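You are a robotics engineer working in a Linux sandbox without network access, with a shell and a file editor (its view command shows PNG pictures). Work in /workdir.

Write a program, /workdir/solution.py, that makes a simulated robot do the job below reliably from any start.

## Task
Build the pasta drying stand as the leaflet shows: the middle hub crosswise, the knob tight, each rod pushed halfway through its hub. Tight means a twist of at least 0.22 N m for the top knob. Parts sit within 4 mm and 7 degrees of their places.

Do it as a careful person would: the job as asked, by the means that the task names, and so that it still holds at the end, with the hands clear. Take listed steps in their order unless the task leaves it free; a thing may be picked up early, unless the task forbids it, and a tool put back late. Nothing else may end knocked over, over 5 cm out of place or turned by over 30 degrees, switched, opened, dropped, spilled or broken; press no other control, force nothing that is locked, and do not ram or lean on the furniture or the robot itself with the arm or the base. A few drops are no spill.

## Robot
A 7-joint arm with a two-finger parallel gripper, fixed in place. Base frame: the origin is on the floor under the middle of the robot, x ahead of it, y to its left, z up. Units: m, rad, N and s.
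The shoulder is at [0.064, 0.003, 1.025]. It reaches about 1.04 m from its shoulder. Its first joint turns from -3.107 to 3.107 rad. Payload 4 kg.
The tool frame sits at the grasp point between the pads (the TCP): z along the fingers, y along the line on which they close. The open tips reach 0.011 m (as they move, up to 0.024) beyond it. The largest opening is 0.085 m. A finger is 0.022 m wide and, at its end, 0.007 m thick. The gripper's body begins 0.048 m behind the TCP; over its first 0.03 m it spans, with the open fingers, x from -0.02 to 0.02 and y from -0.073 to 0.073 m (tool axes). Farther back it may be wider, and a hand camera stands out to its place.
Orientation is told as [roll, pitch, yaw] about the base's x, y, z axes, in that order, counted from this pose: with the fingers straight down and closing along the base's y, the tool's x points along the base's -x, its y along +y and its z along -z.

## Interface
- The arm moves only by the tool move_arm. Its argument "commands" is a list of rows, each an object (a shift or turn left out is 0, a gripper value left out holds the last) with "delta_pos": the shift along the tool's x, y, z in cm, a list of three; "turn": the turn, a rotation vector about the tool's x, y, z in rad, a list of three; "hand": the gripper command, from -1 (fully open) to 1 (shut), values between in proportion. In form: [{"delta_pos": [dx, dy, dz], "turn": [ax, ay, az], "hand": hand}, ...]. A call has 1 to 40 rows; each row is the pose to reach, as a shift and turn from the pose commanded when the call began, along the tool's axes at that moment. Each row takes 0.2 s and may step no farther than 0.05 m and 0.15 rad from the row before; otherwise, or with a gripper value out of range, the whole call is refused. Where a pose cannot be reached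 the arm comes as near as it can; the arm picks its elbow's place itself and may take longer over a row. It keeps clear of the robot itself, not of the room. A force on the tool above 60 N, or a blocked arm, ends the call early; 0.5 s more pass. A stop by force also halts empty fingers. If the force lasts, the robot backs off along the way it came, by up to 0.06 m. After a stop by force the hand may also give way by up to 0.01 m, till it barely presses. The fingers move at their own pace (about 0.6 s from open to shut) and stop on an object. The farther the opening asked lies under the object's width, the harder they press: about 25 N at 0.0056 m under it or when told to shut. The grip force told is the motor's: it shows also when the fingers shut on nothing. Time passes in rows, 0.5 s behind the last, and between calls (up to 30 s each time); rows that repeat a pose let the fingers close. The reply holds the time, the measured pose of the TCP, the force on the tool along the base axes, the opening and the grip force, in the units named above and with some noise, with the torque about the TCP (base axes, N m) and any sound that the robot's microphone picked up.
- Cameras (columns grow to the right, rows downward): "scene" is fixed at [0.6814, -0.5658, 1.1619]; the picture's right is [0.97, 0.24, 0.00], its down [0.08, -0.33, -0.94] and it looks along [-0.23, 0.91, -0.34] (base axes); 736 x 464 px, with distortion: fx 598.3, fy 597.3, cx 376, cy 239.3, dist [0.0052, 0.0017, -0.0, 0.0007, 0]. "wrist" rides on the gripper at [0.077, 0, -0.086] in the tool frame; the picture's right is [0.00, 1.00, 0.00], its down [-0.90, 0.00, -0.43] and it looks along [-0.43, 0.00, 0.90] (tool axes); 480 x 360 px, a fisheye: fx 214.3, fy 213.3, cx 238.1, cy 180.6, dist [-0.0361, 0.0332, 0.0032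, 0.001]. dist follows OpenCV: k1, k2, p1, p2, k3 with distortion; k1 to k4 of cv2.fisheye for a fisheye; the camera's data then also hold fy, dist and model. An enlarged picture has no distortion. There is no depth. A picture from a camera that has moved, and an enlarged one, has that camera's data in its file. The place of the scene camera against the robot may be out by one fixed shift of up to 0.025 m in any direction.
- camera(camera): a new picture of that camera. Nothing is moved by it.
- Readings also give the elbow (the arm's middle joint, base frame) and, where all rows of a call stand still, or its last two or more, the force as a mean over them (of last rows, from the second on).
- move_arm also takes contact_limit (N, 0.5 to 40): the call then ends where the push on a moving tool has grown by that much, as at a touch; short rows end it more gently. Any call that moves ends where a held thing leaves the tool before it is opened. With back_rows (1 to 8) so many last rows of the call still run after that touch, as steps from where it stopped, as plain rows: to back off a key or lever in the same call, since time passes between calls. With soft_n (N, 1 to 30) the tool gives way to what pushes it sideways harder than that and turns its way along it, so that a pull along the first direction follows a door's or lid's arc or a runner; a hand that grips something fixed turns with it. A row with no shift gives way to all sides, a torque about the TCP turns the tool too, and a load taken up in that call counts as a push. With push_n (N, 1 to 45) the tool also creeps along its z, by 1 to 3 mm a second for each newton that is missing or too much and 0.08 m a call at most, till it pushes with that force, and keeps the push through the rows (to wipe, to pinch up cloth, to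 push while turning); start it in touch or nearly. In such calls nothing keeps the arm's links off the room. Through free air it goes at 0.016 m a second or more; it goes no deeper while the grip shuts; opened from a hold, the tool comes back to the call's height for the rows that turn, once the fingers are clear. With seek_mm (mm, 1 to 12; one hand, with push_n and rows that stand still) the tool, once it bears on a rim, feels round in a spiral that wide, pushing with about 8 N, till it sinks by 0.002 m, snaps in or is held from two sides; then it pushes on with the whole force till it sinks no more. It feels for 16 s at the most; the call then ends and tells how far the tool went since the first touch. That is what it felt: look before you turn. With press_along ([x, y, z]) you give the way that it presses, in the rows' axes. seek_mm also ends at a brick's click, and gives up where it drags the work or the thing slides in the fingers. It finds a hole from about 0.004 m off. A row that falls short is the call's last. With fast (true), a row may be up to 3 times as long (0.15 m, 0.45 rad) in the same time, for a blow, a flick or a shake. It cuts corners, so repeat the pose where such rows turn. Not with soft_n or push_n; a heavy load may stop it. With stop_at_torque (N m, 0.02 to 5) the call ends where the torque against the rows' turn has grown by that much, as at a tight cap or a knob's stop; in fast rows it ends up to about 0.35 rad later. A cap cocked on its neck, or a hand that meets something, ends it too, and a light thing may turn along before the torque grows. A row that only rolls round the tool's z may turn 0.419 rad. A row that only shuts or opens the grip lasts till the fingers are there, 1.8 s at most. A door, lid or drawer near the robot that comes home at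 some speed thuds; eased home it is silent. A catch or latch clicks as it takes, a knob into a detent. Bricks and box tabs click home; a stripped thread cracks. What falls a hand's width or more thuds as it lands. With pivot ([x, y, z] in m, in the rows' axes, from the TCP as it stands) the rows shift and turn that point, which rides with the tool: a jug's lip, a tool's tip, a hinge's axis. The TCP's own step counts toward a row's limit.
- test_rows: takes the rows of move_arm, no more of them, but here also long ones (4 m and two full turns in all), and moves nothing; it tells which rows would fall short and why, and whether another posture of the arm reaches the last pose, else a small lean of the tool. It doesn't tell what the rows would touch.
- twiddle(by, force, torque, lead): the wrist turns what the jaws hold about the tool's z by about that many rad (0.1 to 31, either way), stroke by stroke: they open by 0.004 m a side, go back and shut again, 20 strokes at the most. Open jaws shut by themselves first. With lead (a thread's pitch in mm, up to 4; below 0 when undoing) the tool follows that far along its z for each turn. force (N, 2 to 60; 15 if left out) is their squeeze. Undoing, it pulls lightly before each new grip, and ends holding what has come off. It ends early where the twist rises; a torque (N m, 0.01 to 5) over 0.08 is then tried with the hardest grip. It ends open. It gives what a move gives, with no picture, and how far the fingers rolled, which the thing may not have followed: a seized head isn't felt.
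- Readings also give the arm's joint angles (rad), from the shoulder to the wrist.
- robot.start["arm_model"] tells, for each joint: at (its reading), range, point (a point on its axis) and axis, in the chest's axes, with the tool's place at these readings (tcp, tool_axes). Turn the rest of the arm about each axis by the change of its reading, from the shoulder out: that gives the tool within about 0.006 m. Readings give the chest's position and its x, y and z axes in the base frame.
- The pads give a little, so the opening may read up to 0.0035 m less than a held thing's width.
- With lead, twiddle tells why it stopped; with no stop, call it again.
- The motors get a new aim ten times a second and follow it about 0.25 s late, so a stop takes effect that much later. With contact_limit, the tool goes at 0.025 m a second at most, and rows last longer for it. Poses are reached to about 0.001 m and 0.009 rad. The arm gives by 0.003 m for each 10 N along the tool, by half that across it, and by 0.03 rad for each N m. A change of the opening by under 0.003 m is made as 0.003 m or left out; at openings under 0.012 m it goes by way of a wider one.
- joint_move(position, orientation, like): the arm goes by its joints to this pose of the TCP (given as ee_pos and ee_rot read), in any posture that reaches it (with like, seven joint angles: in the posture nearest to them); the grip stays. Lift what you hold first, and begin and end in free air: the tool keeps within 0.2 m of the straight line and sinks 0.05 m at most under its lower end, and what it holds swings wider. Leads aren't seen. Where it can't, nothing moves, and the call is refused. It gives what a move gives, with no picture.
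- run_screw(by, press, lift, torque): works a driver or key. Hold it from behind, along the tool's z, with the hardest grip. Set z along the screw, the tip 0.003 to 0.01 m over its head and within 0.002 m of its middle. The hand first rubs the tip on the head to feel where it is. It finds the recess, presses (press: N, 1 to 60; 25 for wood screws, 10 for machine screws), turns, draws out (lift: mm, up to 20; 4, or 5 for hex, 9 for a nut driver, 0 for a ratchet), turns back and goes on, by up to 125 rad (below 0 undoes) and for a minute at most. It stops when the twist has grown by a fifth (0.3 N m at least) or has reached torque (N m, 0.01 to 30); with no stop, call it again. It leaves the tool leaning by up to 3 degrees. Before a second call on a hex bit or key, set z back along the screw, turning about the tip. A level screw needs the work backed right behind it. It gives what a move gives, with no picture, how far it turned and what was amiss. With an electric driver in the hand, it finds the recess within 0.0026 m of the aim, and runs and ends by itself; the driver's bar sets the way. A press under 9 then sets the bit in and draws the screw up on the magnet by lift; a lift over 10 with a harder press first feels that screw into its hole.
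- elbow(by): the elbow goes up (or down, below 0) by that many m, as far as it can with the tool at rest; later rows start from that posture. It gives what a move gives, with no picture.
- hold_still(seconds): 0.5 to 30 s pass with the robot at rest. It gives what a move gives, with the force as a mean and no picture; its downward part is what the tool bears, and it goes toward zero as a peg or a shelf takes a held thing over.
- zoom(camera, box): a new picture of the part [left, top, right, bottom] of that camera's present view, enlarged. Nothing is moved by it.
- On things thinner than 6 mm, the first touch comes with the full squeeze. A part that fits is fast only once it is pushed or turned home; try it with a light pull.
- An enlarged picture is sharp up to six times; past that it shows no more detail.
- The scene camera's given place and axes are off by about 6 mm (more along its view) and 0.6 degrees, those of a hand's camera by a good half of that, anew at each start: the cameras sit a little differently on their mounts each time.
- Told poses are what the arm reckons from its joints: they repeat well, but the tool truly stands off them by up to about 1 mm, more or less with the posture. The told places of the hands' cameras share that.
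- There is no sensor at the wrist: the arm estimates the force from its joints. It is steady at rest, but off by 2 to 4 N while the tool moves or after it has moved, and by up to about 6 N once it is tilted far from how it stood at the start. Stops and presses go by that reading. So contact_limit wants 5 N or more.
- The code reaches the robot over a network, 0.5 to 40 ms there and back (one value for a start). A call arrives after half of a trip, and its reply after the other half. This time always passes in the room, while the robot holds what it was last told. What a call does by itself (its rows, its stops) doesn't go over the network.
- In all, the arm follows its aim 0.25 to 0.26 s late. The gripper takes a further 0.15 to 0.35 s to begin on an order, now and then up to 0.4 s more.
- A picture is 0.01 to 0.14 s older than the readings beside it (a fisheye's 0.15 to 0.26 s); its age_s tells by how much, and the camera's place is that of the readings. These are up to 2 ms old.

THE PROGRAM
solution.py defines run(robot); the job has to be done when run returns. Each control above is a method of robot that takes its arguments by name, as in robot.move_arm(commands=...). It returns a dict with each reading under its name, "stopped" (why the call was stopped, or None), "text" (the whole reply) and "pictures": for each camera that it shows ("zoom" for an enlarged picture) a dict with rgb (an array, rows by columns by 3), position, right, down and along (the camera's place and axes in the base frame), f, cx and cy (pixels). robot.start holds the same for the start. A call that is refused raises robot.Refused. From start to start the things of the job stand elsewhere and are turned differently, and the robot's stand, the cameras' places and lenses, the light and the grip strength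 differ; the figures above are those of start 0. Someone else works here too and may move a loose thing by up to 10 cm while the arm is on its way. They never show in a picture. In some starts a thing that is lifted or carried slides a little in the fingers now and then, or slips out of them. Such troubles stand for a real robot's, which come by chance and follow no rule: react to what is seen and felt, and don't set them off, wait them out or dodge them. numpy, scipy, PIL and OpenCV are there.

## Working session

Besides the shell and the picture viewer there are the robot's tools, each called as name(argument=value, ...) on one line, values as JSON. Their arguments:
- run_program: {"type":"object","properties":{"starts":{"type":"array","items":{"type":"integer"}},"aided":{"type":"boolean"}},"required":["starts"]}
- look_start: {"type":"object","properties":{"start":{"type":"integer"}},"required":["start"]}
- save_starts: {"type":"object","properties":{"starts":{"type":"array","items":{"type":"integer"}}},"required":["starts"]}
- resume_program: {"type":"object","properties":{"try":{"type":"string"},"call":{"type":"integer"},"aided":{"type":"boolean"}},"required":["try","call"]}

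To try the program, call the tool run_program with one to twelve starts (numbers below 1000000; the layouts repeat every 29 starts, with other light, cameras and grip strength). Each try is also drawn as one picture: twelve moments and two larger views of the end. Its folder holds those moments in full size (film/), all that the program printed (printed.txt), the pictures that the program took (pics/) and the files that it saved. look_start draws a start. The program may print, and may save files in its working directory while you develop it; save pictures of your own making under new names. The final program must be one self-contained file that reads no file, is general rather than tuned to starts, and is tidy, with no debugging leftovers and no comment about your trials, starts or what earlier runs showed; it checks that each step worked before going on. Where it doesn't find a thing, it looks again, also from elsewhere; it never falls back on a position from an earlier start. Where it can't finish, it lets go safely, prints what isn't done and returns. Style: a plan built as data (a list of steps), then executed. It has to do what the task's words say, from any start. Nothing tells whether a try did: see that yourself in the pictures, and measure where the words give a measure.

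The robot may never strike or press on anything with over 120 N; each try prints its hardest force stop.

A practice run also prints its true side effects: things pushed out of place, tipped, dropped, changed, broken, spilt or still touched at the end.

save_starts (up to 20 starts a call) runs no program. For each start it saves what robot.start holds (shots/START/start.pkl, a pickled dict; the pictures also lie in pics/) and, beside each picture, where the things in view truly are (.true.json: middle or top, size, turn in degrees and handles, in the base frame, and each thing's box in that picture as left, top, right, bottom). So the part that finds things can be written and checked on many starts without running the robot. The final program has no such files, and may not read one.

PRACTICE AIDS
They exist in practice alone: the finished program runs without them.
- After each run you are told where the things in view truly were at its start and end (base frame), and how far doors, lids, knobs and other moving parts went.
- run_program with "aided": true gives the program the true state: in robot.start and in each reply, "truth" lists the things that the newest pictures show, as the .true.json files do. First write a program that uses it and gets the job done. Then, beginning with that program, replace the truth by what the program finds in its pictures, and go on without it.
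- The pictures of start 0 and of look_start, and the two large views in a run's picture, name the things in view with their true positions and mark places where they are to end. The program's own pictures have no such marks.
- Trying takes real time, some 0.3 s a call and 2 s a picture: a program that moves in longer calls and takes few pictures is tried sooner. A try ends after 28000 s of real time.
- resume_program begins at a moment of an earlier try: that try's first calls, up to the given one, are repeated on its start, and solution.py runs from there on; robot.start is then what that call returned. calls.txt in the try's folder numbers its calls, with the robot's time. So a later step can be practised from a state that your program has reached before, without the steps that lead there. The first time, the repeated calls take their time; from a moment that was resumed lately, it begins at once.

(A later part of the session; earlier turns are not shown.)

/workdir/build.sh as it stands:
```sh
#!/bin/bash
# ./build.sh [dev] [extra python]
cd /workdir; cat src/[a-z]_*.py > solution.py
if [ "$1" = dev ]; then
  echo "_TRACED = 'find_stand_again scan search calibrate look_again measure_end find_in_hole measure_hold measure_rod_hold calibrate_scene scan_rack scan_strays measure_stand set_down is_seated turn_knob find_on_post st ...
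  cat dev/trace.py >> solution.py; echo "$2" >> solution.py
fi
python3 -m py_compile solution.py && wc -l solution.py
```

```bash
cd /workdir && cat src/a_head.py src/b_geom.py src/c_shapes.py src/d_arm.py
```

```text
"""Builds the pasta drying stand as its leaflet shows.

PLAN lists the steps, and Job carries them out. Every thing is found by fitting its outline to
the hand camera's pictures; the scene camera adds a side view of a held rod. Every step is
checked before the next one begins.

A tool pose is [x, y, z, heading, roll, lean]: the hand's camera side faces the heading, and a
positive lean tips the fingers that way. Frames are 4 x 4 matrices. Units: m, rad, N.
"""
import contextlib
import itertools
from collections import namedtuple
from functools import partial

import cv2
import numpy as np
from scipy.spatial.transform import Rotation


# ---------------------------------------------------------------- geometry

X, Y, Z = np.eye(3)
QUARTER = np.pi / 2
FINGERS_DOWN = np.diag([1.0, -1.0, -1.0])
READING_ZERO = np.diag([-1.0, 1.0, -1.0])


def frame(position=(0, 0, 0), turn=(0, 0, 0)):
    """The frame at a position; turn is a rotation vector or a matrix."""
    result = np.eye(4)
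    result[:3, :3] = turn if np.ndim(turn) == 2 else Rotation.from_rotvec(turn).as_matrix()
    result[:3, 3] = position
    return result


def inverse(place):
    return frame(-place[:3, :3].T @ place[:3, 3], place[:3, :3].T)


def placed(place, points):
    return np.asarray(points) @ place[:3, :3].T + place[:3, 3]


def nudged(place, change, axes):
    """A place, shifted along the axes and turned about them at its own origin."""
    turn = Rotation.from_rotvec(axes @ change[3:]).as_matrix()
    return frame(place[:3, 3] + axes @ change[:3], turn @ place[:3, :3])


def turn_of(place):
    return Rotation.from_matrix(place[:3, :3]).as_rotvec()


def norm(vectors):
    return np.linalg.norm(vectors, axis=-1)


def unit(vectors):
    return vectors / np.maximum(norm(vectors), 1e-12)[..., None]


def wrap(angle, period=2 * np.pi):
    return (angle + period / 2) % period - period / 2


def toward(heading):
    return np.array([np.cos(heading), np.sin(heading), 0.0])


def heading_of(vector):
    return np.arctan2(vector[1], vector[0])


def rod_frame(position, ahead):
    """The frame whose z points ahead and whose y is level."""
    return frame(position, heading_of(ahead) * Z) @ frame(turn=np.arccos(unit(ahead)[2]) * Y)


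def tool_frame(poses):
    """The frame of one tool pose, or the frames of many."""
    poses = np.asarray(poses, float)
    frames = np.tile(np.eye(4), poses.shape[:-1] + (1, 1))
    turns = Rotation.from_euler("ZXY", poses[..., 3:] * [1, 1, -1])
    frames[..., :3, :3] = turns.as_matrix() @ FINGERS_DOWN
    frames[..., :3, 3] = poses[..., :3]
    return frames


def tool_pose(place):
    angles = Rotation.from_matrix(place[:3, :3] @ FINGERS_DOWN).as_euler("ZXY")
    return np.r_[place[:3, 3], angles * [1, 1, -1]]


def shifted(pose, shift):
    return pose + np.r_[shift, 0, 0, 0]


def backed(pose, distance):
    """The pose, drawn back along its fingers."""
    return shifted(pose, -distance * tool_frame(pose)[:3, 2])


def along_path(poses, step, turn=0.12):
    """Poses along straight legs, no farther apart than step (m) and turn (rad)."""
    result = [poses[0]]
    for begin, end in zip(poses, poses[1:]):
        count = max(norm(end[:3] - begin[:3]) / step, np.abs(end[3:] - begin[3:]).sum() / turn)
        result.extend(np.linspace(begin, end, int(count) + 2)[1:])
    return np.array(result)


# ---------------------------------------------------------------- shapes

def circle(radius, z=0.0, count=48):
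    angles = np.linspace(0, 2 * np.pi, count, endpoint=False)
    radius = radius / np.cos(np.pi / count) ** 0.5
    return np.c_[radius * np.cos(angles), radius * np.sin(angles), np.full(count, z)]


def square(side, z):
    return np.array([[1, 1, 0], [-1, 1, 0], [-1, -1, 0], [1, -1, 0]]) * side / 2 + z * Z


def both_faces(loop, normal):
    """A mark on one face, and its mirror image on the opposite face."""
    return [(loop, normal), (loop * (1 - 2 * np.abs(normal)), -normal)]


def creases(size):
    """The edges of a block, each as a mark on two faces."""
    half, marks = np.array(size) / 2 - 0.0002, []
    for one, other in itertools.combinations([X, Y, Z, -X, -Y, -Z], 2):
        if one @ other == 0:
            ends = one + other + np.outer([-0.9, 0.9], np.cross(one, other))
            marks.append((ends * half, np.array([one, other])))
    return marks


class Solid:
    """The convex hull of points, grown by a fillet. Marks are loops drawn on its faces."""

    def __init__(self, points, fillet=0.0, marks=(), colour=None, is_round=False):
        self.points, self.fillet, self.marks = np.array(points, float), fillet, marks
        self.colour, self.is_round = colour, is_round
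        low, high = self.points.min(0), self.points.max(0)
        self.middle, self.half = (low + high) / 2, (high - low) / 2

    def distance(self, points):
        """The signed distance from its bounding box, or cylinder if it is round."""
        offset = np.abs(points - self.middle)
        if self.is_round:
            beyond = np.stack([norm(offset[..., :2]), offset[..., 2]], -1) - self.half[1:]
        else:
            beyond = offset - self.half
        return norm(np.maximum(beyond, 0)) + np.minimum(beyond.max(-1), 0) - self.fillet

    def rim(self, eye):
        """The loop of points that bounds it as seen from the eye."""
        rays = self.points - eye
        axis = unit(unit(rays).mean(0))
        right = unit(np.cross(axis, np.eye(3)[np.argmin(np.abs(axis))]))
        flat = rays @ np.c_[right, np.cross(axis, right)] / np.maximum(rays @ axis, 1e-3)[:, None]
        return self.points[cv2.convexHull(flat.astype(np.float32), returnPoints=False)[:, 0]]

    def hides(self, points, eye, margin):
        rim = self.rim(eye)
        outward = unit(np.cross(np.roll(rim, -1, 0) - rim, rim - eye))
        sight = unit(points - eye)
        inside = (sight @ outward.T).max(1) * norm(self.middle - eye) < self.fillet + margin
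        gaps = self.distance(points)
        return inside & (self.distance(points - 1e-4 * sight) < gaps) | (gaps < -0.001)


def block(size, middle=(0, 0, 0), fillet=0.0, **looks):
    corners = np.array(list(itertools.product((-1, 1), repeat=3)))
    return Solid(corners * (np.array(size) / 2 - fillet) + middle, fillet, **looks)


def turned(profile, **looks):
    """A solid about the z axis, from pairs of height and radius."""
    return Solid(np.vstack([circle(radius, z) for z, radius in profile]), is_round=True, **looks)


class Thing:
    """One of the SHAPES at a place."""

    def __init__(self, kind, place):
        self.kind, self.place, self.solids = kind, place, SHAPES[kind]

    @property
    def position(self):
        return self.place[:3, 3]

    @property
    def axis(self):
        return self.place[:3, 2]

    @property
    def corners(self):
        return placed(self.place, np.vstack([solid.points for solid in self.solids]))

    def points_along(self, distances):
        return self.position + np.outer(distances, self.axis)

    def slides(self, step, count):
        """Copies, moved along its axis by up to count steps either way."""
        return [self.moved(number * step * self.axis) for number in range(-count, count + 1)]

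    def moved(self, shift=(0, 0, 0), turn=(0, 0, 0)):
        """A copy, shifted and turned about its own origin."""
        return Thing(self.kind, nudged(self.place, np.r_[shift, turn], np.eye(3)))

    def spins(self):
        """Copies at all headings within a quarter turn."""
        return [self.moved(turn=yaw * Z) for yaw in np.arange(6) * QUARTER / 6]

    def distance(self, points):
        local = placed(inverse(self.place), points)
        return np.min([solid.distance(local) for solid in self.solids], axis=0)

    def hides(self, points, eye, margin=0.001):
        local = inverse(self.place)
        return np.any([solid.hides(placed(local, points), placed(local, eye), margin)
                       for solid in self.solids], axis=0)


SIZE = {"collar": np.array([0.026, 0.026, 0.036]), "hub": np.array([0.066, 0.040, 0.028]),
        "knob": np.array([0.038, 0.038, 0.034]), "rod": np.array([0.010, 0.010, 0.280])}
ALONG_ROD = np.linspace(-0.14, 0.14, 29)
ROD_ENDS = ALONG_ROD[[0, -1]]
BOARD = np.array([0.78, 0.31, 0.012])
BORE = 0.015
RACK_HEIGHT = 0.019
DISC_TOP, SOCKET_TOP, POST_TOP, STUD_TOP = 0.022, 0.070, 0.261, 0.276
HOLE_OFFSET = 0.020
MAST = np.array([-0.102, 0.144, 0.15])  # the robot's own pole, from its shoulder
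ROD_HOLES = [mark for x in (-HOLE_OFFSET, HOLE_OFFSET) for mark in both_faces(
    circle(0.0057)[:, [0, 2, 1]] + [x, SIZE["hub"][1] / 2, 0], Y)]
BLOCK_MARKS = {kind: both_faces(square(BORE, SIZE[kind][2] / 2), Z) + holes + creases(SIZE[kind])
               for kind, holes in (("collar", []), ("hub", ROD_HOLES))}
SHAPES = {
    "foot": [turned([(0.002, 0.080), (0.019, 0.080), (0.0212, 0.079), (DISC_TOP, 0.077)],
                    colour="pale"),
             turned([(DISC_TOP, 0.0298), (0.029, 0.0278), (0.044, 0.016)]),
             turned([(0.044, 0.016), (SOCKET_TOP, 0.016)]),
             block((0.014, 0.014, POST_TOP - SOCKET_TOP), (0, 0, (POST_TOP + SOCKET_TOP) / 2),
                   0.0007, marks=[(square(0.0138, POST_TOP), Z)]),
             turned([(POST_TOP, 0.0039), (STUD_TOP - 0.001, 0.0039), (STUD_TOP, 0.0032)])],
    "board": [block(BOARD, (0, 0, -BOARD[2] / 2), colour="dark")],
    "table": [block((3, 3, 0.1), (0, 0, -0.05 - BOARD[2]))],
    "rails": [block((0.022, 0.05, 0.016), (0.009, 0, z)) for z in (-0.085, 0.085)],
    "robot": [turned([(-0.3, 0.075), (0.06, 0.075)]), block((0.05, 0.05, 0.9), MAST, 0.025)],
    "leaflet": [block((0.42, 0.002, 0.297), (0, 0, 0.1485), colour="pale")],
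    "collar": [block(SIZE["collar"], fillet=0.0007, colour="pale", marks=BLOCK_MARKS["collar"])],
    "hub": [block(SIZE["hub"], fillet=0.0007, colour="red", marks=BLOCK_MARKS["hub"])],
    "knob": [turned([(-0.010, 0.012), (-0.005, 0.0188), (0.009, 0.0188), (0.012, 0.0168),
                     (0.015, 0.011), (0.017, 0.005)], colour="red"),
             turned([(-0.017, 0.012), (-0.010, 0.012)], colour="red")],
    "rod": [turned([(-0.14, 0.003), (-0.136, 0.005), (0.136, 0.005), (0.14, 0.003)])],
}


def hand_balls(width):
    """Balls that fill the hand at an opening: middles in the tool frame, and radii."""
    tip = 0.024 - 0.057 * (1 - np.sqrt(1 - (width / 0.114 - 0.09) ** 2))
    face = width / 2
    finger = [(x, face + 0.0035, tip - back, 0.0036)
              for x in (-0.008, 0, 0.008) for back in (0.003, 0.009, 0.015)]
    knuckle, joint = (face + 0.0235, tip - 0.051), (0.058, -0.063 - 0.28 * width)
    for x in (-0.005, 0.005):
        finger += [(x, face + 0.0065, tip - back, 0.0066) for back in (0.024, 0.034)]
        finger += [(2 * x, face + 0.012, tip - 0.044, 0.009)]
        finger += [(x, *at, 0.009) for at in np.linspace(knuckle, joint, 4)]
    palm = [(x, y, z, 0.013) for x in (-0.009, 0.009) for y in (0, 0.018, 0.036)
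            for z in (-0.061, -0.08)]
    box = [(-0.047, 0.008, z, 0.013) for z in (-0.085, -0.103)]
    cameras = [(0.081, 0.004, -0.096, 0.021), (0.055, 0.004, -0.115, 0.018)]
    cameras += [(0.072, y, -0.148, 0.018) for y in (0.01, 0.032)]
    half = np.array(finger + palm + box + cameras)
    wrist = [(0, 0, z, 0.041 if z > -0.14 else 0.05) for z in np.linspace(-0.115, -0.31, 7)]
    balls = np.r_[half, half * [1, -1, 1, 1], wrist]
    return balls[:, :3], balls[:, 3]


def part_balls(kind):
    """Balls that fill a part: middles in its own frame, and radii."""
    radius = min(SIZE[kind].min() / 2, 0.007)
    spans = [np.linspace(-half, half, int(np.ceil(half / radius)) + 1)
             for half in SIZE[kind] / 2 - radius]
    middles = np.array(list(itertools.product(*spans)))
    return middles, np.full(len(middles), radius)


# ---------------------------------------------------------------- the arm

class Arm:
    """Moves the tool along poses and keeps the newest readings."""

    def __init__(self, robot):
        self.robot = robot
        start, model = robot.start, robot.start["arm_model"]
        points = np.array(model["point"]) + start["chest position"]
        self.shoulder = np.r_[points[0, :2], points[1, 2]]
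        self.upper, self.fore = norm(points[3] - points[1]), norm(points[5] - points[3])
        self.hand = norm(np.add(model["tcp"], start["chest position"]) - points[5])
        self.barred = []                    # poses that the arm has failed to reach
        self.read(start)

    def read(self, reply):
        turn = Rotation.from_euler("xyz", reply["ee_rot"]).as_matrix() @ READING_ZERO
        self.place = frame(reply["ee_pos"], turn)
        self.width = reply["grip_width"]
        self.joints = np.array(reply["joint angles"])
        self.drift = abs(self.joints[2])
        self.pose = tool_pose(self.place)
        wound = self.azimuth(self.pose) + self.joints[6]
        self.pose[3] = wound + wrap(self.pose[3] - wound)
        self.stopped, self.at_rest = reply["stopped"], False
        return reply

    def azimuth(self, position):
        return heading_of(position[:2] - self.shoulder[:2])

    def unwound(self, pose):
        """The same pose, its heading within half a turn of the way that the arm points."""
        azimuth = self.azimuth(pose)
        return np.r_[pose[:3], azimuth + wrap(pose[3] - azimuth), pose[4:]]

    def posture(self, frames):
        """Joint angles, elbows and wrists for tool frames, with the elbow on top."""
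        wrist = frames[:, :3, 3] - self.hand * frames[:, :3, 2]
        span = wrist - self.shoulder
        azimuth = np.arctan2(span[:, 1], span[:, 0])
        cosine = (norm(span) ** 2 - self.upper ** 2 - self.fore ** 2) / (2 * self.upper * self.fore)
        bend = np.arccos(np.clip(cosine, -1, 1))
        rise = np.arctan2(norm(span[:, :2]), span[:, 2]) - np.arctan2(
            self.fore * np.sin(bend), self.upper + self.fore * np.cos(bend))
        forearm = Rotation.from_euler("ZY", np.c_[azimuth, rise + bend]).as_matrix()
        rest = forearm.transpose(0, 2, 1) @ frames[:, :3, :3]
        joints = np.c_[azimuth, rise, 0 * rise, bend, -np.arctan2(rest[:, 1, 2], rest[:, 0, 2]),
                       np.arccos(np.clip(rest[:, 2, 2], -1, 1)),
                       wrap(np.pi - np.arctan2(rest[:, 2, 1], -rest[:, 2, 0]))]
        elbow = self.shoulder + self.upper * Rotation.from_euler("ZY", joints[:, :2]).apply(Z)
        return joints, elbow, wrist

    def ease(self, poses):
        """How far (rad) the joints stay inside their comfortable ranges; below 0 is outside."""
        poses = np.atleast_2d(poses)
        joints, _, wrist = self.posture(tool_frame(poses))
        from_barred = [norm((poses - pose) * np.repeat([30, 3], 3)) - 1 for pose in self.barred]
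        return np.min([joints[:, 3] - 0.2, 2.45 - joints[:, 3], 2 * (joints[:, 5] - 0.18),
                       1.97 - joints[:, 5], 2.5 - np.abs(joints[:, 6]),
                       4 * (norm((wrist - self.shoulder)[:, :2]) - 0.1),
                       heading_of(MAST) - 0.45 - joints[:, 0], *from_barred], axis=0)

    def rows(self, frames, **options):
        """Passes through tool frames; tells whether the arm got through without a stop."""
        for first in range(0, len(frames), 40):
            origin = inverse(self.place if first == 0 else frames[first - 1])
            steps = [origin @ place for place in frames[first:first + 40]]
            commands = [{"delta_pos": (100 * step[:3, 3]).tolist(), "turn": turn_of(step).tolist()}
                        for step in steps]
            self.read(self.robot.move_arm(commands=commands, **options))
            if self.stopped:
                return False
        return True

    def follow(self, poses, step=0.04, **options):
        """Goes along straight legs from here, slowing down at the end."""
        path = along_path([self.pose, *poses], step)
        path = np.r_[path[1:-1], [0.4 * path[-2] + 0.6 * path[-1], path[-1]]]
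        return self.rows(tool_frame(path), **options)

    def shift(self, vector, step=0.04, **options):
        return self.follow([shifted(self.pose, vector)], step, **options)

    def aim(self, point, target):
        """Shifts the tool till a point that rides with it lies on a target."""
        for gain in (1, 0.7, 0.7, 0.5):
            miss = target - placed(self.place, point)
            if norm(miss) > 0.0004:
                self.shift(gain * miss)

    def unwind(self):
        """Rolls the tool about its fingers till its heading is the way that the arm points."""
        wound = self.pose[3] - self.azimuth(self.pose)
        self.rows([self.place @ frame(turn=share * wound * Z) for share in np.linspace(0, 1, 30)])

    def effort(self, pose):
        """A measure of how far away a pose is."""
        return 2 * norm(pose[:3] - self.pose[:3]) + 0.15 * np.abs(pose[3:] - self.pose[3:]).sum()

    def pose_of(self, place):
        return self.unwound(tool_pose(place))

    def open_to(self, width):
        """Sets the opening; 0 shuts the fingers with their full force."""
        hand = float(np.clip(1 - 2 * width / 0.085, -1, 1))
        self.read(self.robot.move_arm(commands=[{"hand": hand}]))

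    def rest(self):
        if not self.at_rest:
            self.read(self.robot.hold_still(seconds=0.5))
            self.at_rest = True

    def swing(self, pose):
        """Goes by the joints to a pose, with the elbow on top; tells whether there is a way."""
        place = tool_frame(pose)
        angles = Rotation.from_matrix(place[:3, :3] @ READING_ZERO).as_euler("xyz")
        like = self.posture(place[None])[0][0]
        try:
            self.read(self.robot.joint_move(position=pose[:3].tolist(),
                                            orientation=angles.tolist(), like=like.tolist()))
        except self.robot.Refused:
            return False
        return True
```

```bash
cd /workdir && cat src/e_vision.py src/f_find.py
```

```text
# ---------------------------------------------------------------- fitting shapes to pictures

STILL = np.zeros(6)


class Lens:
    """Maps points in a camera's own frame to pixels, and pixels back to rays."""

    def __init__(self, picture):
        self.size = np.array(picture["rgb"].shape[1::-1])
        self.focal = np.array([picture["f"], picture.get("fy", picture["f"])])
        self.centre = np.array([picture["cx"], picture["cy"]])
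        self.angles = np.linspace(0, 1.45, 2000)
        self.radii = np.tan(self.angles)
        if picture.get("model") == "fisheye":
            self.radii = self.angles * np.polyval([*picture["dist"][::-1], 1], self.angles ** 2)

    def pixels(self, points):
        angle = np.arctan2(norm(points[..., :2]), points[..., 2])
        radius = np.interp(angle, self.angles, self.radii)
        return unit(points[..., :2]) * radius[..., None] * self.focal + self.centre

    def rays(self, pixels):
        flat = (pixels - self.centre) / self.focal
        angle = np.interp(norm(flat), self.radii, self.angles)[..., None]
        return np.concatenate([unit(flat) * np.sin(angle), np.cos(angle)], -1)


def sample(image, pixels):
    """The image's values at a two-dimensional array of pixels."""
    return cv2.remap(image, pixels.astype(np.float32), None, cv2.INTER_LINEAR,
                     borderMode=cv2.BORDER_REPLICATE)


def blur(image, sigma):
    return cv2.GaussianBlur(image, (0, 0), sigma)


class View:
    """A picture, with the tool's place and opening and the camera's place against the tool."""

    def __init__(self, picture, tool, mount, width):
        self.lens, self.tool, self.mount, self.width = Lens(picture), tool, mount, width
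        self.rgb = blur(picture["rgb"].astype(np.float32), 0.7)
        red, green, blue = np.log(blur(self.rgb, 0.7) + 8).transpose(2, 0, 1)
        self.tints = {"red": red - green - 0.6 * np.abs(green - blue),
                      "pale": 1.3 * green + 0.5 * blue - 1.5 * red,
                      "wood": green + 0.8 * (red - blue), "light": green, "dark": -green}

    @property
    def place(self):
        return self.tool @ self.mount

    @property
    def eye(self):
        return self.place[:3, 3]

    def pixels(self, points):
        return self.lens.pixels(placed(inverse(self.place), points))

    def on_level(self, pixels, height):
        """The points at a height that these pixels show."""
        rays = self.lens.rays(pixels) @ self.place[:3, :3].T
        return self.eye + rays * (height - self.eye[2]) / np.minimum(rays[..., 2:], -0.05)

    def shows(self, points, others=()):
        """Which points lie in the picture, and behind neither the hand nor other things."""
        pixels = self.pixels(points)
        seen = ((pixels > 2) & (pixels < self.lens.size - 3)).all(-1)
        seen &= (placed(inverse(self.place), points)[:, 2] > 0.35 * norm(points - self.eye))
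        middles, radii = hand_balls(self.width)
        ahead = norm(middles - self.mount[:3, 3]) > 0.045
        middles, radii = placed(self.tool, middles[ahead]) - self.eye, radii[ahead]
        reached = unit(points - self.eye) @ middles.T
        depth = np.clip(reached, 0, norm(points - self.eye)[:, None])
        miss = norm(middles) ** 2 - 2 * depth * reached + depth ** 2
        seen &= (miss > (radii + 0.001) ** 2).all(1)
        for other in others:
            seen &= ~other.hides(points, self.eye)
        return seen


def trace(loop, eye, spacing):
    """Evenly spaced points on a loop as the eye sees it, and its normals there."""
    ends = np.roll(loop, -1, 0)
    rays = (loop + ends) / 2 - eye
    lengths = norm(np.cross(ends - loop, unit(rays))) / norm(rays)
    marks = np.r_[0, np.cumsum(lengths)]
    at = np.arange(spacing / 2, marks[-1 if len(loop) > 2 else 1], spacing)
    leg = np.searchsorted(marks, at) - 1
    share = ((at - marks[leg]) / lengths[leg])[:, None]
    points = loop[leg] + share * (ends - loop)[leg]
    return points, unit(np.cross((ends - loop)[leg], points - eye))


class Outline:
    """Points on the edges of a thing that a view should show. Marks count less than rims."""

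    def __init__(self, thing, view, others=(), spacing=5):
        eye = placed(inverse(thing.place), view.eye)
        points, normals, colours, worths = [], [], [], []
        for solid in thing.solids:
            loops = [(solid.rim(eye), solid.fillet, solid.colour, 1.0)]
            loops += [(loop, 0, None, 0.5) for loop, faces in solid.marks
                      if np.min(faces @ unit(eye - loop[0])) > 0.25]
            for loop, fillet, colour, worth in loops:
                at, normal = trace(loop, eye, spacing / view.lens.focal[0])
                free = np.ones(len(at), bool)
                for other in thing.solids:
                    if other is not solid:
                        free &= ~other.hides(at, eye, 0.0005)
                points.append((at + fillet * normal)[free])
                normals.append(normal[free])
                colours += [colour] * free.sum()
                worths += [worth] * free.sum()
        points, normals = np.vstack(points), np.vstack(normals)
        others = [other for other in others if other is not thing]
        seen = view.shows(placed(thing.place, points), others)
        self.thing, self.view = thing, view
        self.points, self.worths = points[seen], np.array(worths)[seen]
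        self.colours = np.array(colours, object)[seen]
        self.scale = view.lens.focal[0] / np.median(norm(self.points - eye)) if seen.any() else 0
        self.pixels = view.pixels(placed(thing.place, self.points))
        beside = view.pixels(placed(thing.place, self.points + 1e-4 * normals[seen]))
        self.normals = unit(beside - self.pixels)

    def match(self, reach):
        """Finds the likeliest edge across each point, within reach (pixels)."""
        steps = np.arange(-int(2 * reach) - 3, int(2 * reach) + 4)
        across = self.pixels[:, None] + steps[:, None] * self.normals[:, None]
        aside = (self.normals @ [[0, 1.5], [-1.5, 0]])[:, None]
        strips = [sample(self.view.rgb, across + side * aside) for side in (-1, 0, 1)]
        colours = np.mean(strips, axis=0)
        lengthwise = norm(strips[2] - strips[0]) / 3
        strength = np.maximum(norm(np.gradient(colours, axis=1)) - lengthwise, 0)
        appeal = np.sqrt(strength) * np.exp(-0.5 * (steps / reach) ** 2)
        for colour in set(self.colours) - {None}:
            mine = self.colours == colour
            tint = sample(self.view.tints[colour], across[mine])
            drop = np.roll(tint, 2, 1) - np.roll(tint, -2, 1)
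            appeal[mine] *= np.clip(drop / 0.2, 0.25, 1)
        peaks = (strength >= np.roll(strength, 1, 1)) & (strength > np.roll(strength, -1, 1))
        best = 2 + np.argmax((appeal * peaks)[:, 2:-2], axis=1)
        before, top, after = (strength[np.arange(len(best)), best + step] for step in (-1, 0, 1))
        shift = np.clip(0.5 * (before - after) / np.minimum(before - 2 * top + after, -1e-6), -1, 1)
        self.offsets = steps[best] + shift
        self.weights = self.worths * np.clip((top - 1.5) / 4, 0, 1)
        return self

    def misses(self):
        """How far (pixels) the points lie from their edges, with the thing where it is now."""
        points = placed(inverse(self.view.place) @ self.thing.place, self.points)
        shifts = self.view.lens.pixels(points) - self.pixels
        return np.sum(shifts * self.normals, 1) - self.offsets


def fit(thing, views, spread, others=(), axes=np.eye(3), reach=0.004, mount_spread=STILL,
        landmarks=()):
    """Moves a thing till its outline lies on the edges in a view or more; tells how much does.

    spread tells how far it may shift along the axes and turn about them. With mount_spread,
    the camera's place is adjusted too, by the thing and by the landmarks.
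    """
    spread = np.r_[spread, mount_spread]
    free = np.flatnonzero(spread)
    first, change = thing.place, np.zeros(12)
    mounts = {view: view.mount for view in np.atleast_1d(views)}

    def misses(change):
        thing.place = nudged(first, change[:6], axes)
        for view, mount in mounts.items():
            view.mount = nudged(mount, change[6:], np.eye(3))
        return np.concatenate([outline.misses() for outline in outlines])

    for narrowing in (1, 0.7, 0.5, 0.3, 0.15, 0.08, 0, 0):
        outlines = [Outline(each, view, others) for each in (thing, *landmarks) for view in mounts]
        outlines = [outline for outline in outlines if len(outline.points) > 10]
        if not outlines:
            return 0.0
        windows = []
        for outline in outlines:
            least = max(2, 0.0005 * outline.scale)
            window = np.clip(narrowing * reach * outline.scale, least, 40)
            windows.append(np.full(len(outline.match(window).points), window))
        trust = np.concatenate([outline.weights for outline in outlines])
        miss = misses(change)
        slopes = np.transpose([(misses(change + 1e-3 * spread * np.eye(12)[i]) - miss) / 1e-3
                               for i in free])
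        step, tolerance = np.zeros(len(free)), np.concatenate(windows) / 2
        for _ in range(6):
            left = (miss + slopes @ step) / tolerance
            weights = trust / (1 + left ** 2) ** 2 / (10 * tolerance ** 2)
            step = np.linalg.solve(slopes.T * weights @ slopes + np.eye(len(free)),
                                   -slopes.T * weights @ miss - change[free] / spread[free])
        change[free] += step * spread[free]
        miss = misses(change)
    agreement = trust * np.exp(-0.5 * (miss / (1.5 * tolerance)) ** 2)
    return float(agreement.sum() / max(sum(outline.worths.sum() for outline in outlines), 40))


# ---------------------------------------------------------------- searching pictures

def edge_field(image, sigma):
    """The image's slope, scaled so that every clear edge has nearly unit length."""
    slope = np.stack(np.gradient(blur(image, sigma))[::-1], -1)
    return slope / (norm(slope) + 0.06 / sigma)[..., None]


def grid(span, step, axes=(X, Y)):
    """Shifts on a square grid along two axes."""
    steps = np.arange(-round(span / step), round(span / step) + 1) * step
    return np.array(list(itertools.product(steps, steps))) @ axes


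def likeliest(guesses, view, shifts, others=(), count=3):
    """The few guesses that match the view best, each moved by its best shift.

    A thing's rim is matched by its colour; a pale thing on the pale foot, by any edges.
    """
    position, colour = guesses[0].position, guesses[0].solids[0].colour
    stands_out = colour != "pale" or all(other.distance(position) > 0.025
                                         for other in others if other.kind == "foot")
    step = norm(shifts[1] - shifts[0]) * view.lens.focal[0] / norm(position - view.eye)
    sigma = max(1.0, 0.6 * step)
    field, ranked = edge_field(view.tints[colour if stands_out else "light"], sigma), []
    for guess in guesses:
        outline = Outline(guess, view, others, spacing=max(5, 2 * sigma))
        mine = (outline.colours == colour) | (not stands_out)
        if mine.sum() < 12:
            continue
        pixels = view.pixels(placed(guess.place, outline.points[mine]) + shifts[:, None])
        inward = -np.sum(sample(field, pixels) * outline.normals[mine], axis=-1)
        inward *= ((pixels > 0) & (pixels < view.lens.size)).all(-1)
        scores = np.mean(np.maximum(inward, 0) ** 3 if stands_out else np.abs(inward), axis=1)
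        ranked.append((scores.max(), guess.moved(shifts[scores.argmax()])))
    return [thing for _, thing in sorted(ranked, key=lambda pair: -pair[0])[:count]]


def best_fit(guesses, views, spread, others=(), **options):
    """Fits every guess; gives the best one and its score."""
    scores = [fit(guess, views, spread, others, **options) for guess in guesses]
    return (guesses[int(np.argmax(scores))], max(scores)) if guesses else (None, 0.0)


class Map:
    """What a view shows of one level, as seen from straight above."""

    def __init__(self, view, height, cell, others=()):
        steps = np.arange(-1.2, 1.2, cell / (view.eye[2] - height)) * (view.eye[2] - height)
        x, y = np.meshgrid(steps + view.eye[0], steps + view.eye[1])
        self.points = np.dstack([x, y, np.full_like(x, height)])
        beyond = view.eye + 1.5 * (self.points[1::3, 1::3] - view.eye)
        seen = view.shows(beyond.reshape(-1, 3), others).reshape(beyond.shape[:2])
        seen = cv2.resize(seen.astype(np.float32), x.shape, interpolation=cv2.INTER_NEAREST)
        self.seen = cv2.erode(seen, np.ones((5, 5), np.uint8))
        pixels = view.pixels(self.points)
        self.tints = {name: sample(tint, pixels) for name, tint in view.tints.items()}


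def peaks(scores, apart, least):
    """The indices of the local maxima above least, the highest first."""
    highest = cv2.dilate(scores, np.ones((2 * apart + 1,) * 2, np.uint8))
    found = np.argwhere((scores >= highest) & (scores > least))
    return [tuple(at) for at in sorted(found, key=lambda at: -scores[tuple(at)])]


def spot_feet(view):
    """Guesses at the foot: pale discs, whose size tells how far below they are."""
    depth, cell = 0.5, 0.003
    above = Map(view, view.eye[2] - depth, cell)
    field = edge_field(above.tints["pale"], 1.2) * above.seen[..., None]
    radii, scores = np.arange(16, 45), []
    for radius in radii:
        offsets = np.dstack(np.meshgrid(*[np.arange(-radius - 1, radius + 2)] * 2))
        ring = np.maximum(1 - np.abs(norm(offsets) - radius), 0)
        kernel = -unit(offsets) * (ring / ring.sum())[..., None]
        scores.append(sum(cv2.filter2D(field[..., i], -1, kernel[..., i]) for i in (0, 1)))
    guesses = []
    for at in peaks(np.max(scores, axis=0), 10, 0.4)[:3]:
        scale = SHAPES["foot"][0].half[0] / (cell * radii[np.argmax(scores, axis=0)[at]])
        top = view.eye + scale * (above.points[at] - view.eye)
        guesses.append(Thing("foot", frame(top - DISC_TOP * Z)))
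    return guesses


def spot_leaflet(view, foot):
    """The leaflet that stands near the foot and faces the camera, and its score."""
    guesses = [Thing("leaflet", frame(foot.position + 0.25 * toward(heading) - 0.0065 * Z,
                                      (heading - QUARTER) * Z) @ frame(turn=-0.523 * X))
               for heading in np.arange(0, 2 * np.pi, 0.1)]
    guesses = [guess for guess in guesses if guess.place[:3, 1] @ (view.eye - guess.position) < 0]
    return best_fit(likeliest(guesses, view, grid(0.24, 0.012), [foot]), view,
                    [0.03, 0.03, 0.002, 0, 0, 0.1], [foot], reach=0.02)


def spot_board(view, foot, others):
    """The board that the foot stands on, if its corners are in view, and its score."""
    guesses = [Thing("board", frame(foot.position + along * toward(heading), heading * Z))
               for heading in np.arange(0, np.pi, 0.05) for along in (-0.2, 0, 0.2)]
    guesses = [guess for guess in likeliest(guesses, view, grid(0.12, 0.012), others, count=9)
               if view.shows(guess.corners, others).mean() > 0.7]
    choose = partial(best_fit, views=view, spread=[0.03, 0.03, 0, 0, 0, 0.1], others=others)
    board, score = choose(guesses, reach=0.02)
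    if board:
        return choose([board.moved(0.008 * step * board.place[:3, 0]) for step in range(-15, 16)])
    return board, score


def spot_blobs(view, colour, height, others):
    """Places where something of a part's size stands out by its colour, the clearest first."""
    above = Map(view, height, 0.003, others)
    tint = above.tints[colour] + (0.6 * above.tints["light"] if colour == "pale" else 0)
    level = blur(tint * above.seen, 2.5) / (blur(above.seen, 2.5) + 1e-3)
    ring = [np.roll(np.where(above.seen, level, np.nan), at, (0, 1))
            for at in np.round(circle(13, count=12)[:, :2]).astype(int)]
    ring = np.sort(ring, axis=0)
    rank = (0.7 * np.isfinite(ring).sum(0)).astype(int)
    scores = np.nan_to_num(level - np.take_along_axis(ring, rank[None], 0)[0]) * above.seen
    return [above.points[at] for at in peaks(blur(scores.astype(np.float32), 1.5), 5, 0.1)]


def resting(kind, position, height):
    """Every way in which a part can rest at a position on a top of that height."""
    ways = {"collar": [(0 * X, QUARTER), (QUARTER * X, np.pi)],
            "hub": [(0 * X, np.pi), (QUARTER * X, np.pi), (QUARTER * Y, np.pi)],
            "knob": [(0 * X, 0.1), (np.pi * X, 0.1), (QUARTER * X, 2 * np.pi)]}[kind]
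    for tip, period in ways:
        lift = np.abs(frame(turn=tip)[2, :3]) @ SIZE[kind] / 2
        for heading in np.arange(0, period, np.pi / 16):
            yield Thing(kind, frame([*position[:2], height + lift], heading * Z) @ frame(turn=tip))


def identify(view, kinds, position, heights, others):
    """The part that rests near a position on one of these heights, and its score."""
    guesses = []
    for height in heights:
        seen_at = view.on_level(view.pixels(position), height + 0.022)
        guesses += likeliest([guess for kind in kinds for guess in resting(kind, seen_at, height)],
                             view, grid(0.03, 0.003), others)
    part, score = best_fit(guesses, view, [0.005, 0.005, 0.002, 0, 0, 0.15], others)
    if 0.3 < score < 0.8:
        leaning = [guess.moved(0.005 * Z, 0.3 * toward(heading))
                   for guess in guesses for heading in np.arange(4) * QUARTER]
        other, better = best_fit(leaning, view, [0.01] * 3 + [0.3] * 3, others, reach=0.006)
        if better > max(0.8, score + 0.1):
            part, score = other, better
    return part, score if part and view.shows(part.corners, others).mean() > 0.55 else 0.0


def spot_rods(view, height, others):
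    """Guesses at rods: light stripes of a rod's size, the clearest first."""
    cell = 0.002
    above = Map(view, height, cell, others)
    size, length = above.seen.shape, round(SIZE["rod"][2] / cell)
    along = np.r_[np.full(10, -1.0), np.ones(length + 1), np.full(10, -1.0)][None] / length
    angles, scores = np.arange(0, 180, 1.5), []
    for angle in angles:
        turn = cv2.getRotationMatrix2D((size[0] / 2, size[1] / 2), angle, 1)
        light = cv2.blur(cv2.warpAffine(above.tints["wood"], turn, size), (3, 3))
        ridge = light - np.maximum(np.roll(light, 4, 0), np.roll(light, -4, 0))
        ridge = ridge / (np.abs(ridge) + 0.1) * cv2.warpAffine(above.seen, turn, size)
        stripe = cv2.filter2D(np.maximum(ridge, 0), -1, along, borderType=cv2.BORDER_CONSTANT)
        scores.append(cv2.warpAffine(stripe, cv2.invertAffineTransform(turn), size))
    guesses, best = [], np.argmax(scores, axis=0)
    for at in peaks(np.max(scores, axis=0), 4, 0.15):
        rod = Thing("rod", rod_frame(above.points[at], toward(np.radians(angles[best[at]]))))
        if all(other.distance(rod.points_along([-0.07, 0, 0.07])).mean() > 0.008
               for other in guesses):
            guesses.append(rod)
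    return guesses[:12]


def looks_wooden(rod, view, others):
    """Whether most of what the view shows of a rod has the colour of wood, or is glaring."""
    points = rod.points_along(ALONG_ROD[1:-1])
    red, _, blue = sample(view.rgb, view.pixels(points)[None])[0].T + 8
    seen = view.shows(points, others)
    return np.sum(((red > 1.25 * blue) | (red > 235))[seen]) > seen.sum() / 2


def distinct_rods(guesses, view, **freedom):
    """Fits guesses at a rod; gives those that fit, no two in the same place, the best first."""
    scores, rods = [fit(guess, view, **freedom) for guess in guesses], []
    for score, rod in sorted(zip(scores, guesses), key=lambda pair: -pair[0]):
        points = rod.points_along(ALONG_ROD[3:-3])
        if score > 0.55 and all(other.distance(points).max() > -0.002 for other in rods):
            rods.append(rod)
    return rods


def lookalikes(stripe, eye, heights):
    """The rods, with their ends at these heights, that the eye sees along the same stripe."""
    rays = stripe.points_along(ROD_ENDS) - eye
    pairs = [eye + rays * ((np.array(pair) - eye[2]) / rays[:, 2])[:, None]
             for pair in itertools.product(heights, repeat=2)]
    return [Thing("rod", rod_frame((one + other) / 2, other - one)) for one, other in pairs]


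def shows_end(rod, view, others):
    """Whether the view has an edge across the rod where one of its ends should be."""
    outline = Outline(rod, view, others, spacing=1.5)
    if not outline.scale:
        return False
    is_sharp = (outline.match(3).weights > 0.5) & (np.abs(outline.offsets) < 2)
    tips = [is_sharp[np.abs(outline.points[:, 2] - end) < 0.002] for end in ROD_ENDS]
    return any(len(tip) > 2 and tip.mean() > 0.6 for tip in tips)
```

```bash
cd /workdir && cat src/g_room.py; python3 -m pyflakes --version 2>/dev/null
```

```text
# ---------------------------------------------------------------- camera and room

HOVER = 0.055
SLACK = 0.014
COUNT = {"collar": 3, "hub": 3, "knob": 1, "rod": 6}
Grasp = namedtuple("Grasp", "cost part pose hold width opening")
Way = namedtuple("Way", "cost place poses")


class Trouble(Exception):
    """Something did not work out; the step can be tried again."""


class Unclear(Trouble):
    def __str__(self):
        return "the held part is not to be made out"


class NoWay(Trouble):
    def __str__(self):
        return "there is no clear way"


class StandMoved(Trouble):
    def __str__(self):
        return "the stand is not where it was"


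class Camera:
    """Takes pictures with the hand camera, once the arm is at rest."""

    name = "wrist"

    def __init__(self, robot, arm):
        picture = robot.start["pictures"][self.name]
        axes = Rotation.from_matrix(np.c_[picture["right"], picture["down"], picture["along"]])
        self.robot, self.arm, self.first, self.lens = robot, arm, picture, Lens(picture)
        self.mount = inverse(arm.place) @ frame(picture["position"], axes.as_matrix())

    def wide(self):
        self.arm.rest()
        picture = self.robot.camera(camera=self.name)["pictures"][self.name]
        return View(picture, self.arm.place, self.mount, self.arm.width)

    def close_up(self, points, margin):
        """An enlarged view of these points and a margin (m) around them."""
        self.arm.rest()
        local = placed(inverse(self.arm.place @ self.mount), np.atleast_2d(points))
        pixels, spare = self.lens.pixels(local), margin * self.lens.focal / norm(local)[:, None]
        low = np.clip((pixels - spare).min(0), 0, self.lens.size)
        high = np.clip((pixels + spare).max(0), 0, self.lens.size)
        half = np.maximum((high - low) / 2, self.lens.size.min() / 10).astype(int)
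        middle = np.clip((low + high) / 2, half, self.lens.size - half).astype(int)
        box = np.r_[middle - half, middle + half].tolist()
        picture = self.robot.zoom(camera=self.name, box=box)["pictures"]["zoom"]
        return View(picture, self.arm.place, self.mount, self.arm.width)

    def shows(self, points, others=()):
        """Which of the points a picture from here would show."""
        return View(self.first, self.arm.place, self.mount, self.arm.width).shows(points, others)

    def rod_in_view(self, rod, others=()):
        """The points along a rod that a picture from here would show, or else its middle."""
        points = rod.points_along(ALONG_ROD)
        seen = self.shows(points, others)
        return points[seen] if seen.any() else rod.position[None]

    def pose_for(self, target, distance, heading, lean, above):
        """The tool pose that shows a target at a distance, an angle above the picture's middle."""
        pose = np.array([0, 0, 0, heading, 0, lean])
        place = tool_frame(pose) @ self.mount
        sight = np.cos(above) * place[:3, 2] - np.sin(above) * place[:3, 1]
        return self.arm.unwound(shifted(pose, target - distance * sight - place[:3, 3]))


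class SceneCamera(Camera):
    """The fixed camera, which sees from the side what the hand camera sees only from above."""

    name, is_calibrated = "scene", False

    @property
    def mount(self):
        return inverse(self.arm.place) @ self.place

    @mount.setter
    def mount(self, mount):
        self.place = self.arm.place @ mount


class Room:
    """Where everything is, and how the hand gets about between it."""

    def __init__(self, arm):
        self.arm = arm
        self.foot = self.board = self.leaflet = None
        self.tops = []                      # the board and the table
        self.fixtures = [Thing("robot", frame(arm.shoulder))]
        self.loose, self.stack, self.rods = [], [], {}
        self.rack = []                      # where the rods lay at first
        self.held = self.hold = None        # the part in the hand, and its place in the tool frame

    @property
    def load(self):
        return self.held and (self.held.kind, self.hold)

    def in_sight(self, *but):
        """Everything that may hide something else."""
        if self.held:
            self.held.place = self.arm.place @ self.hold
        things = [self.foot, self.leaflet, self.held, *self.loose, *self.stack, *self.rods.values()]
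        return [thing for thing in things if thing and thing not in but]

    def obstacles(self, *but):
        return self.in_sight(self.held, *but) + self.fixtures

    def missing(self, kind):
        """How many parts of a kind are nowhere known."""
        return COUNT[kind] - sum(thing.kind == kind for thing in self.in_sight())

    def forget(self, part):
        self.loose = [thing for thing in self.loose if thing is not part]
        self.rods = {hole: rod for hole, rod in self.rods.items() if rod is not part}

    def is_vacant(self, point):
        """Whether no known collar, hub or knob is at a point."""
        return all(part.distance(point) > 0.008
                   for part in self.loose + self.stack if part.kind != "rod")

    def is_over_board(self, thing):
        """Whether it is over the board, and well off the strips of table along its sides."""
        offset = np.abs(placed(inverse(self.board.place), thing.position)[:2])
        return (offset < BOARD[:2] / 2 - [0, 0.05]).all()

    def is_astray(self, part):
        """Whether it is a rod in none of the rack's slots, or another part right at the foot."""
        if part.kind != "rod":
            return norm((part.position - self.foot.position)[:2]) < 0.105
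        points = part.points_along([-0.07, 0.07])
        return min((Thing("rod", slot).distance(points).max() for slot in self.rack), default=0) > 0

    def is_covered(self, part):
        """Whether a rod is in the way of lifting the part."""
        middles, radii = part_balls(part.kind)
        above = placed(part.place, middles)[:, None] + np.outer(np.arange(1, 6) * 0.008, Z)
        return any(thing.distance(above).min() < radii[0] - 0.002
                   for thing in self.in_sight(part) if thing.kind == "rod")

    def may_lie(self, rod, doubt):
        """Whether a rod has room at its place near the board, give or take a doubt (m)."""
        points = rod.points_along(ALONG_ROD[1:-1])
        gap = min(thing.distance(points).min() for thing in self.in_sight() + [self.board])
        table = self.board.position[2] - BOARD[2]
        return (self.board.distance(points).min() < 0.25
                and min(gap, rod.position[2] - table) > SIZE["rod"][0] / 2 - doubt)

    def settle(self, rod):
        """Lays a rod that is nearly flat on a top onto it."""
        for height in np.add(self.rest_heights(rod.position), SIZE["rod"][0] / 2):
            if np.abs(rod.points_along(ROD_ENDS)[:, 2] - height).max() < 0.004:
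                rod.place = rod_frame([*rod.position[:2], height], rod.axis * (X + Y))

    def rest_heights(self, spot):
        """The heights of the tops that a part near a spot may rest on."""
        level, heights = self.foot.position[2], []
        if self.board.distance(spot * [1, 1, 0] + level * Z) < 0.03:
            heights.append(level)
        if (np.abs(placed(inverse(self.board.place), spot)[:2]) > BOARD[:2] / 2 - 0.04).any():
            heights.append(level - BOARD[2])
        if norm((spot - self.foot.position)[:2]) < 0.1:
            heights.append(level + DISC_TOP)
        if any(Thing("rod", slot).distance(spot) < 0.02 for slot in self.rack):
            heights.append(level + RACK_HEIGHT + SIZE["rod"][0] / 2)
        return heights

    def move_stand(self, place):
        """Notes that the foot, with all that it carries, is at a new place."""
        change = place @ inverse(self.foot.place)
        for thing in [self.foot, *self.stack, *self.rods.values()]:
            thing.place = change @ thing.place

    def clearance(self, poses, width, things, load=None):
        """The gap between things and the arm at each pose; load is a kind and its hold."""
        frames = tool_frame(np.atleast_2d(poses))
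        middles, radii = hand_balls(width)
        if load:
            load_middles, load_radii = part_balls(load[0])
            middles, radii = np.r_[middles, placed(load[1], load_middles)], np.r_[radii, load_radii]
        points = middles @ frames[:, :3, :3].transpose(0, 2, 1) + frames[:, None, :3, 3]
        _, elbow, wrist = self.arm.posture(frames)
        points = np.concatenate([points, np.linspace(wrist, elbow, 6, axis=1)], axis=1)
        radii = np.r_[radii, np.full(6, 0.055)]
        gaps = [(thing.distance(points) - radii).min(1) for thing in things]
        return np.min(gaps, axis=0) if gaps else np.full(len(frames), np.inf)

    def gaps(self, poses):
        """The room around the arm, with its present opening and load, at each pose."""
        return self.clearance(poses, self.arm.width, self.obstacles() + self.tops, self.load)

    def detours(self, start, goal):
        """Lists of poses to pass on the way, the shortest first."""
        top = self.foot.position[2] + STUD_TOP
        ways = [[]]
        for height in np.arange(min(start[2], goal[2]) + 0.02, top + 0.15, 0.035):
            first, last = (shifted(pose, max(height - pose[2], 0) * Z) for pose in (start, goal))
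            ways += [[first], [last], [first, last]]
            for heading, radius in itertools.product(np.arange(10) * np.pi / 5, (0.16, 0.24)):
                spot = self.foot.position + radius * toward(heading)
                for share in (0, 0.5, 1):
                    aside = np.r_[spot[:2], height, start[3:] + share * (goal[3:] - start[3:])]
                    ways += [[aside], [first, aside, last]]
        return sorted(ways, key=lambda way: norm(np.diff([start, *way, goal], axis=0)[:, :3]).sum())

    def route(self, goal):
        """Poses that lead the hand, and what it holds, clear of everything to a goal."""
        start = self.arm.pose
        ends = self.gaps([start, goal])
        least_ease = min(0, *self.arm.ease([start, goal]))
        for (margin, strain), way in itertools.product(((0.02, 0.02), (0.006, 0.02), (0.006, 0.5)),
                                                       self.detours(start, goal)):
            for step, turn in ((0.08, 0.5), (0.012, 0.06)):
                path = along_path([start, *way, goal], step, turn)
                gone = norm(path[:, None, :3] - np.array([start, goal])[:, :3])
                near_ends = np.maximum(ends - 0.003 + 0.1 * gone, np.minimum(ends, 0.003) - 0.0005)
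                needed = np.minimum(margin, near_ends.min(1))
                is_strained = self.arm.ease(path).min() < least_ease - strain
                if is_strained or (self.gaps(path) < needed).any():
                    break
            else:
                return [*way, goal]
        raise NoWay

    def grasps(self, part, leans, depths, offsets=(0,), rolls=(0,)):
        """The free ways to take a part; the first lean, depth and offset are the best.

        The part's middle, or a point of a rod an offset from it along the hand's heading, comes
        to lie a depth beyond the TCP. In its hold, a rod points ahead, and a block points up.
        Rods near the foot cost less, as the rods in the stand will soon hang over them.
        """
        if part.kind in ("knob", "rod") and abs(part.axis[2]) > 0.9:
            sides = [(toward(heading), SIZE[part.kind][0]) for heading in np.arange(6) * np.pi / 6]
        elif part.kind in ("knob", "rod"):
            sides = [(unit(np.cross(part.axis, Z)), SIZE[part.kind][0])]
        else:
            sides = [(axis, width) for axis, width in zip(part.place[:3, :3].T, SIZE[part.kind])
                     if abs(axis[2]) < 0.6]
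        others = self.obstacles(part)
        later = 30 * norm(part.position - self.foot.position) * (part.kind == "rod")
        for (across, width), sign in itertools.product(sides, (1, -1)):
            heading, slope = heading_of(sign * across) + QUARTER, -np.arcsin(sign * across[2])
            flip = part.axis @ {"rod": toward(heading), "knob": part.axis}.get(part.kind, Z) < 0
            place = part.place @ frame(turn=flip * np.pi * X)
            ahead = place[:3, 2] * (part.kind == "rod")
            for lean, offset, depth, roll in itertools.product(leans, offsets, depths, rolls):
                turn = [heading, slope + roll, lean + np.arcsin(ahead[2])]
                pose = self.arm.unwound(backed(np.r_[part.position + offset * ahead, turn], depth))
                floor = self.clearance(pose, width, self.tops)[0]
                if floor < (0.003 if depth < depths[-1] else 0.0008):
                    continue
                approach = along_path([backed(pose, HOVER), pose], 0.012)
                ease = self.arm.ease(approach).min()
                for spare in (0.018, 0.009) if ease > 0 else ():
                    opening = min(width + spare, 0.085)
                    room = self.clearance(approach, opening, others).min()
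                    if room > 0.002:
                        cost = (2 * abs(lean - leans[0]) + 40 * abs(depth - depths[0])
                                + 10 * abs(offset - offsets[0]) + 3 * abs(roll) + 15 * width
                                + 2 * max(0.2 - ease, 0) - 60 * min(room, spare / 2)
                                + self.arm.effort(pose) + later)
                        hold = inverse(tool_frame(pose)) @ place
                        yield Grasp(cost, part, pose, hold, width, opening)
                        break

    def strain(self, poses, grasp):
        """A cost for the joints and the hand coming near their bounds; infinite beyond them."""
        ease = self.arm.ease(poses).min()
        things = self.obstacles(grasp.part) + self.tops
        room = ease > 0 and self.clearance(poses, grasp.opening, things).min()
        return 2 * max(0.2 - ease, 0) + 30 * max(0.012 - room, 0) if room > 0.002 else np.inf

    def free_spots(self, but):
        """Points on the board with room around them, at several distances from the robot."""
        spots = grid(BOARD[0] / 2, 0.02)
        is_inside = (np.abs(spots[:, :2]) < BOARD[:2] / 2 - 0.04).all(1)
        spots = placed(self.board.place, spots[is_inside])
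        room = np.min([thing.distance(spots + 0.015 * Z) for thing in self.obstacles(but)], axis=0)
        far = norm((spots - self.arm.shoulder)[:, :2])
        return [spots[np.argmin(np.abs(far - wanted) - 2 * np.minimum(room, 0.09))]
                for wanted in (0.48, 0.57, 0.66)]
```

```bash
cd /workdir && ./build.sh && awk 'length>100' solution.py | wc -l && grep -n -i "truth\|open(\|pickle\|debug" solution.py; md5sum solution.py; cp solution.py tmp/solution_run40.py; cp -r src tmp/src_run40
```

```text
2030 solution.py
0
04863eede8a0c047af00ae6fe63c4bf6  solution.py
```

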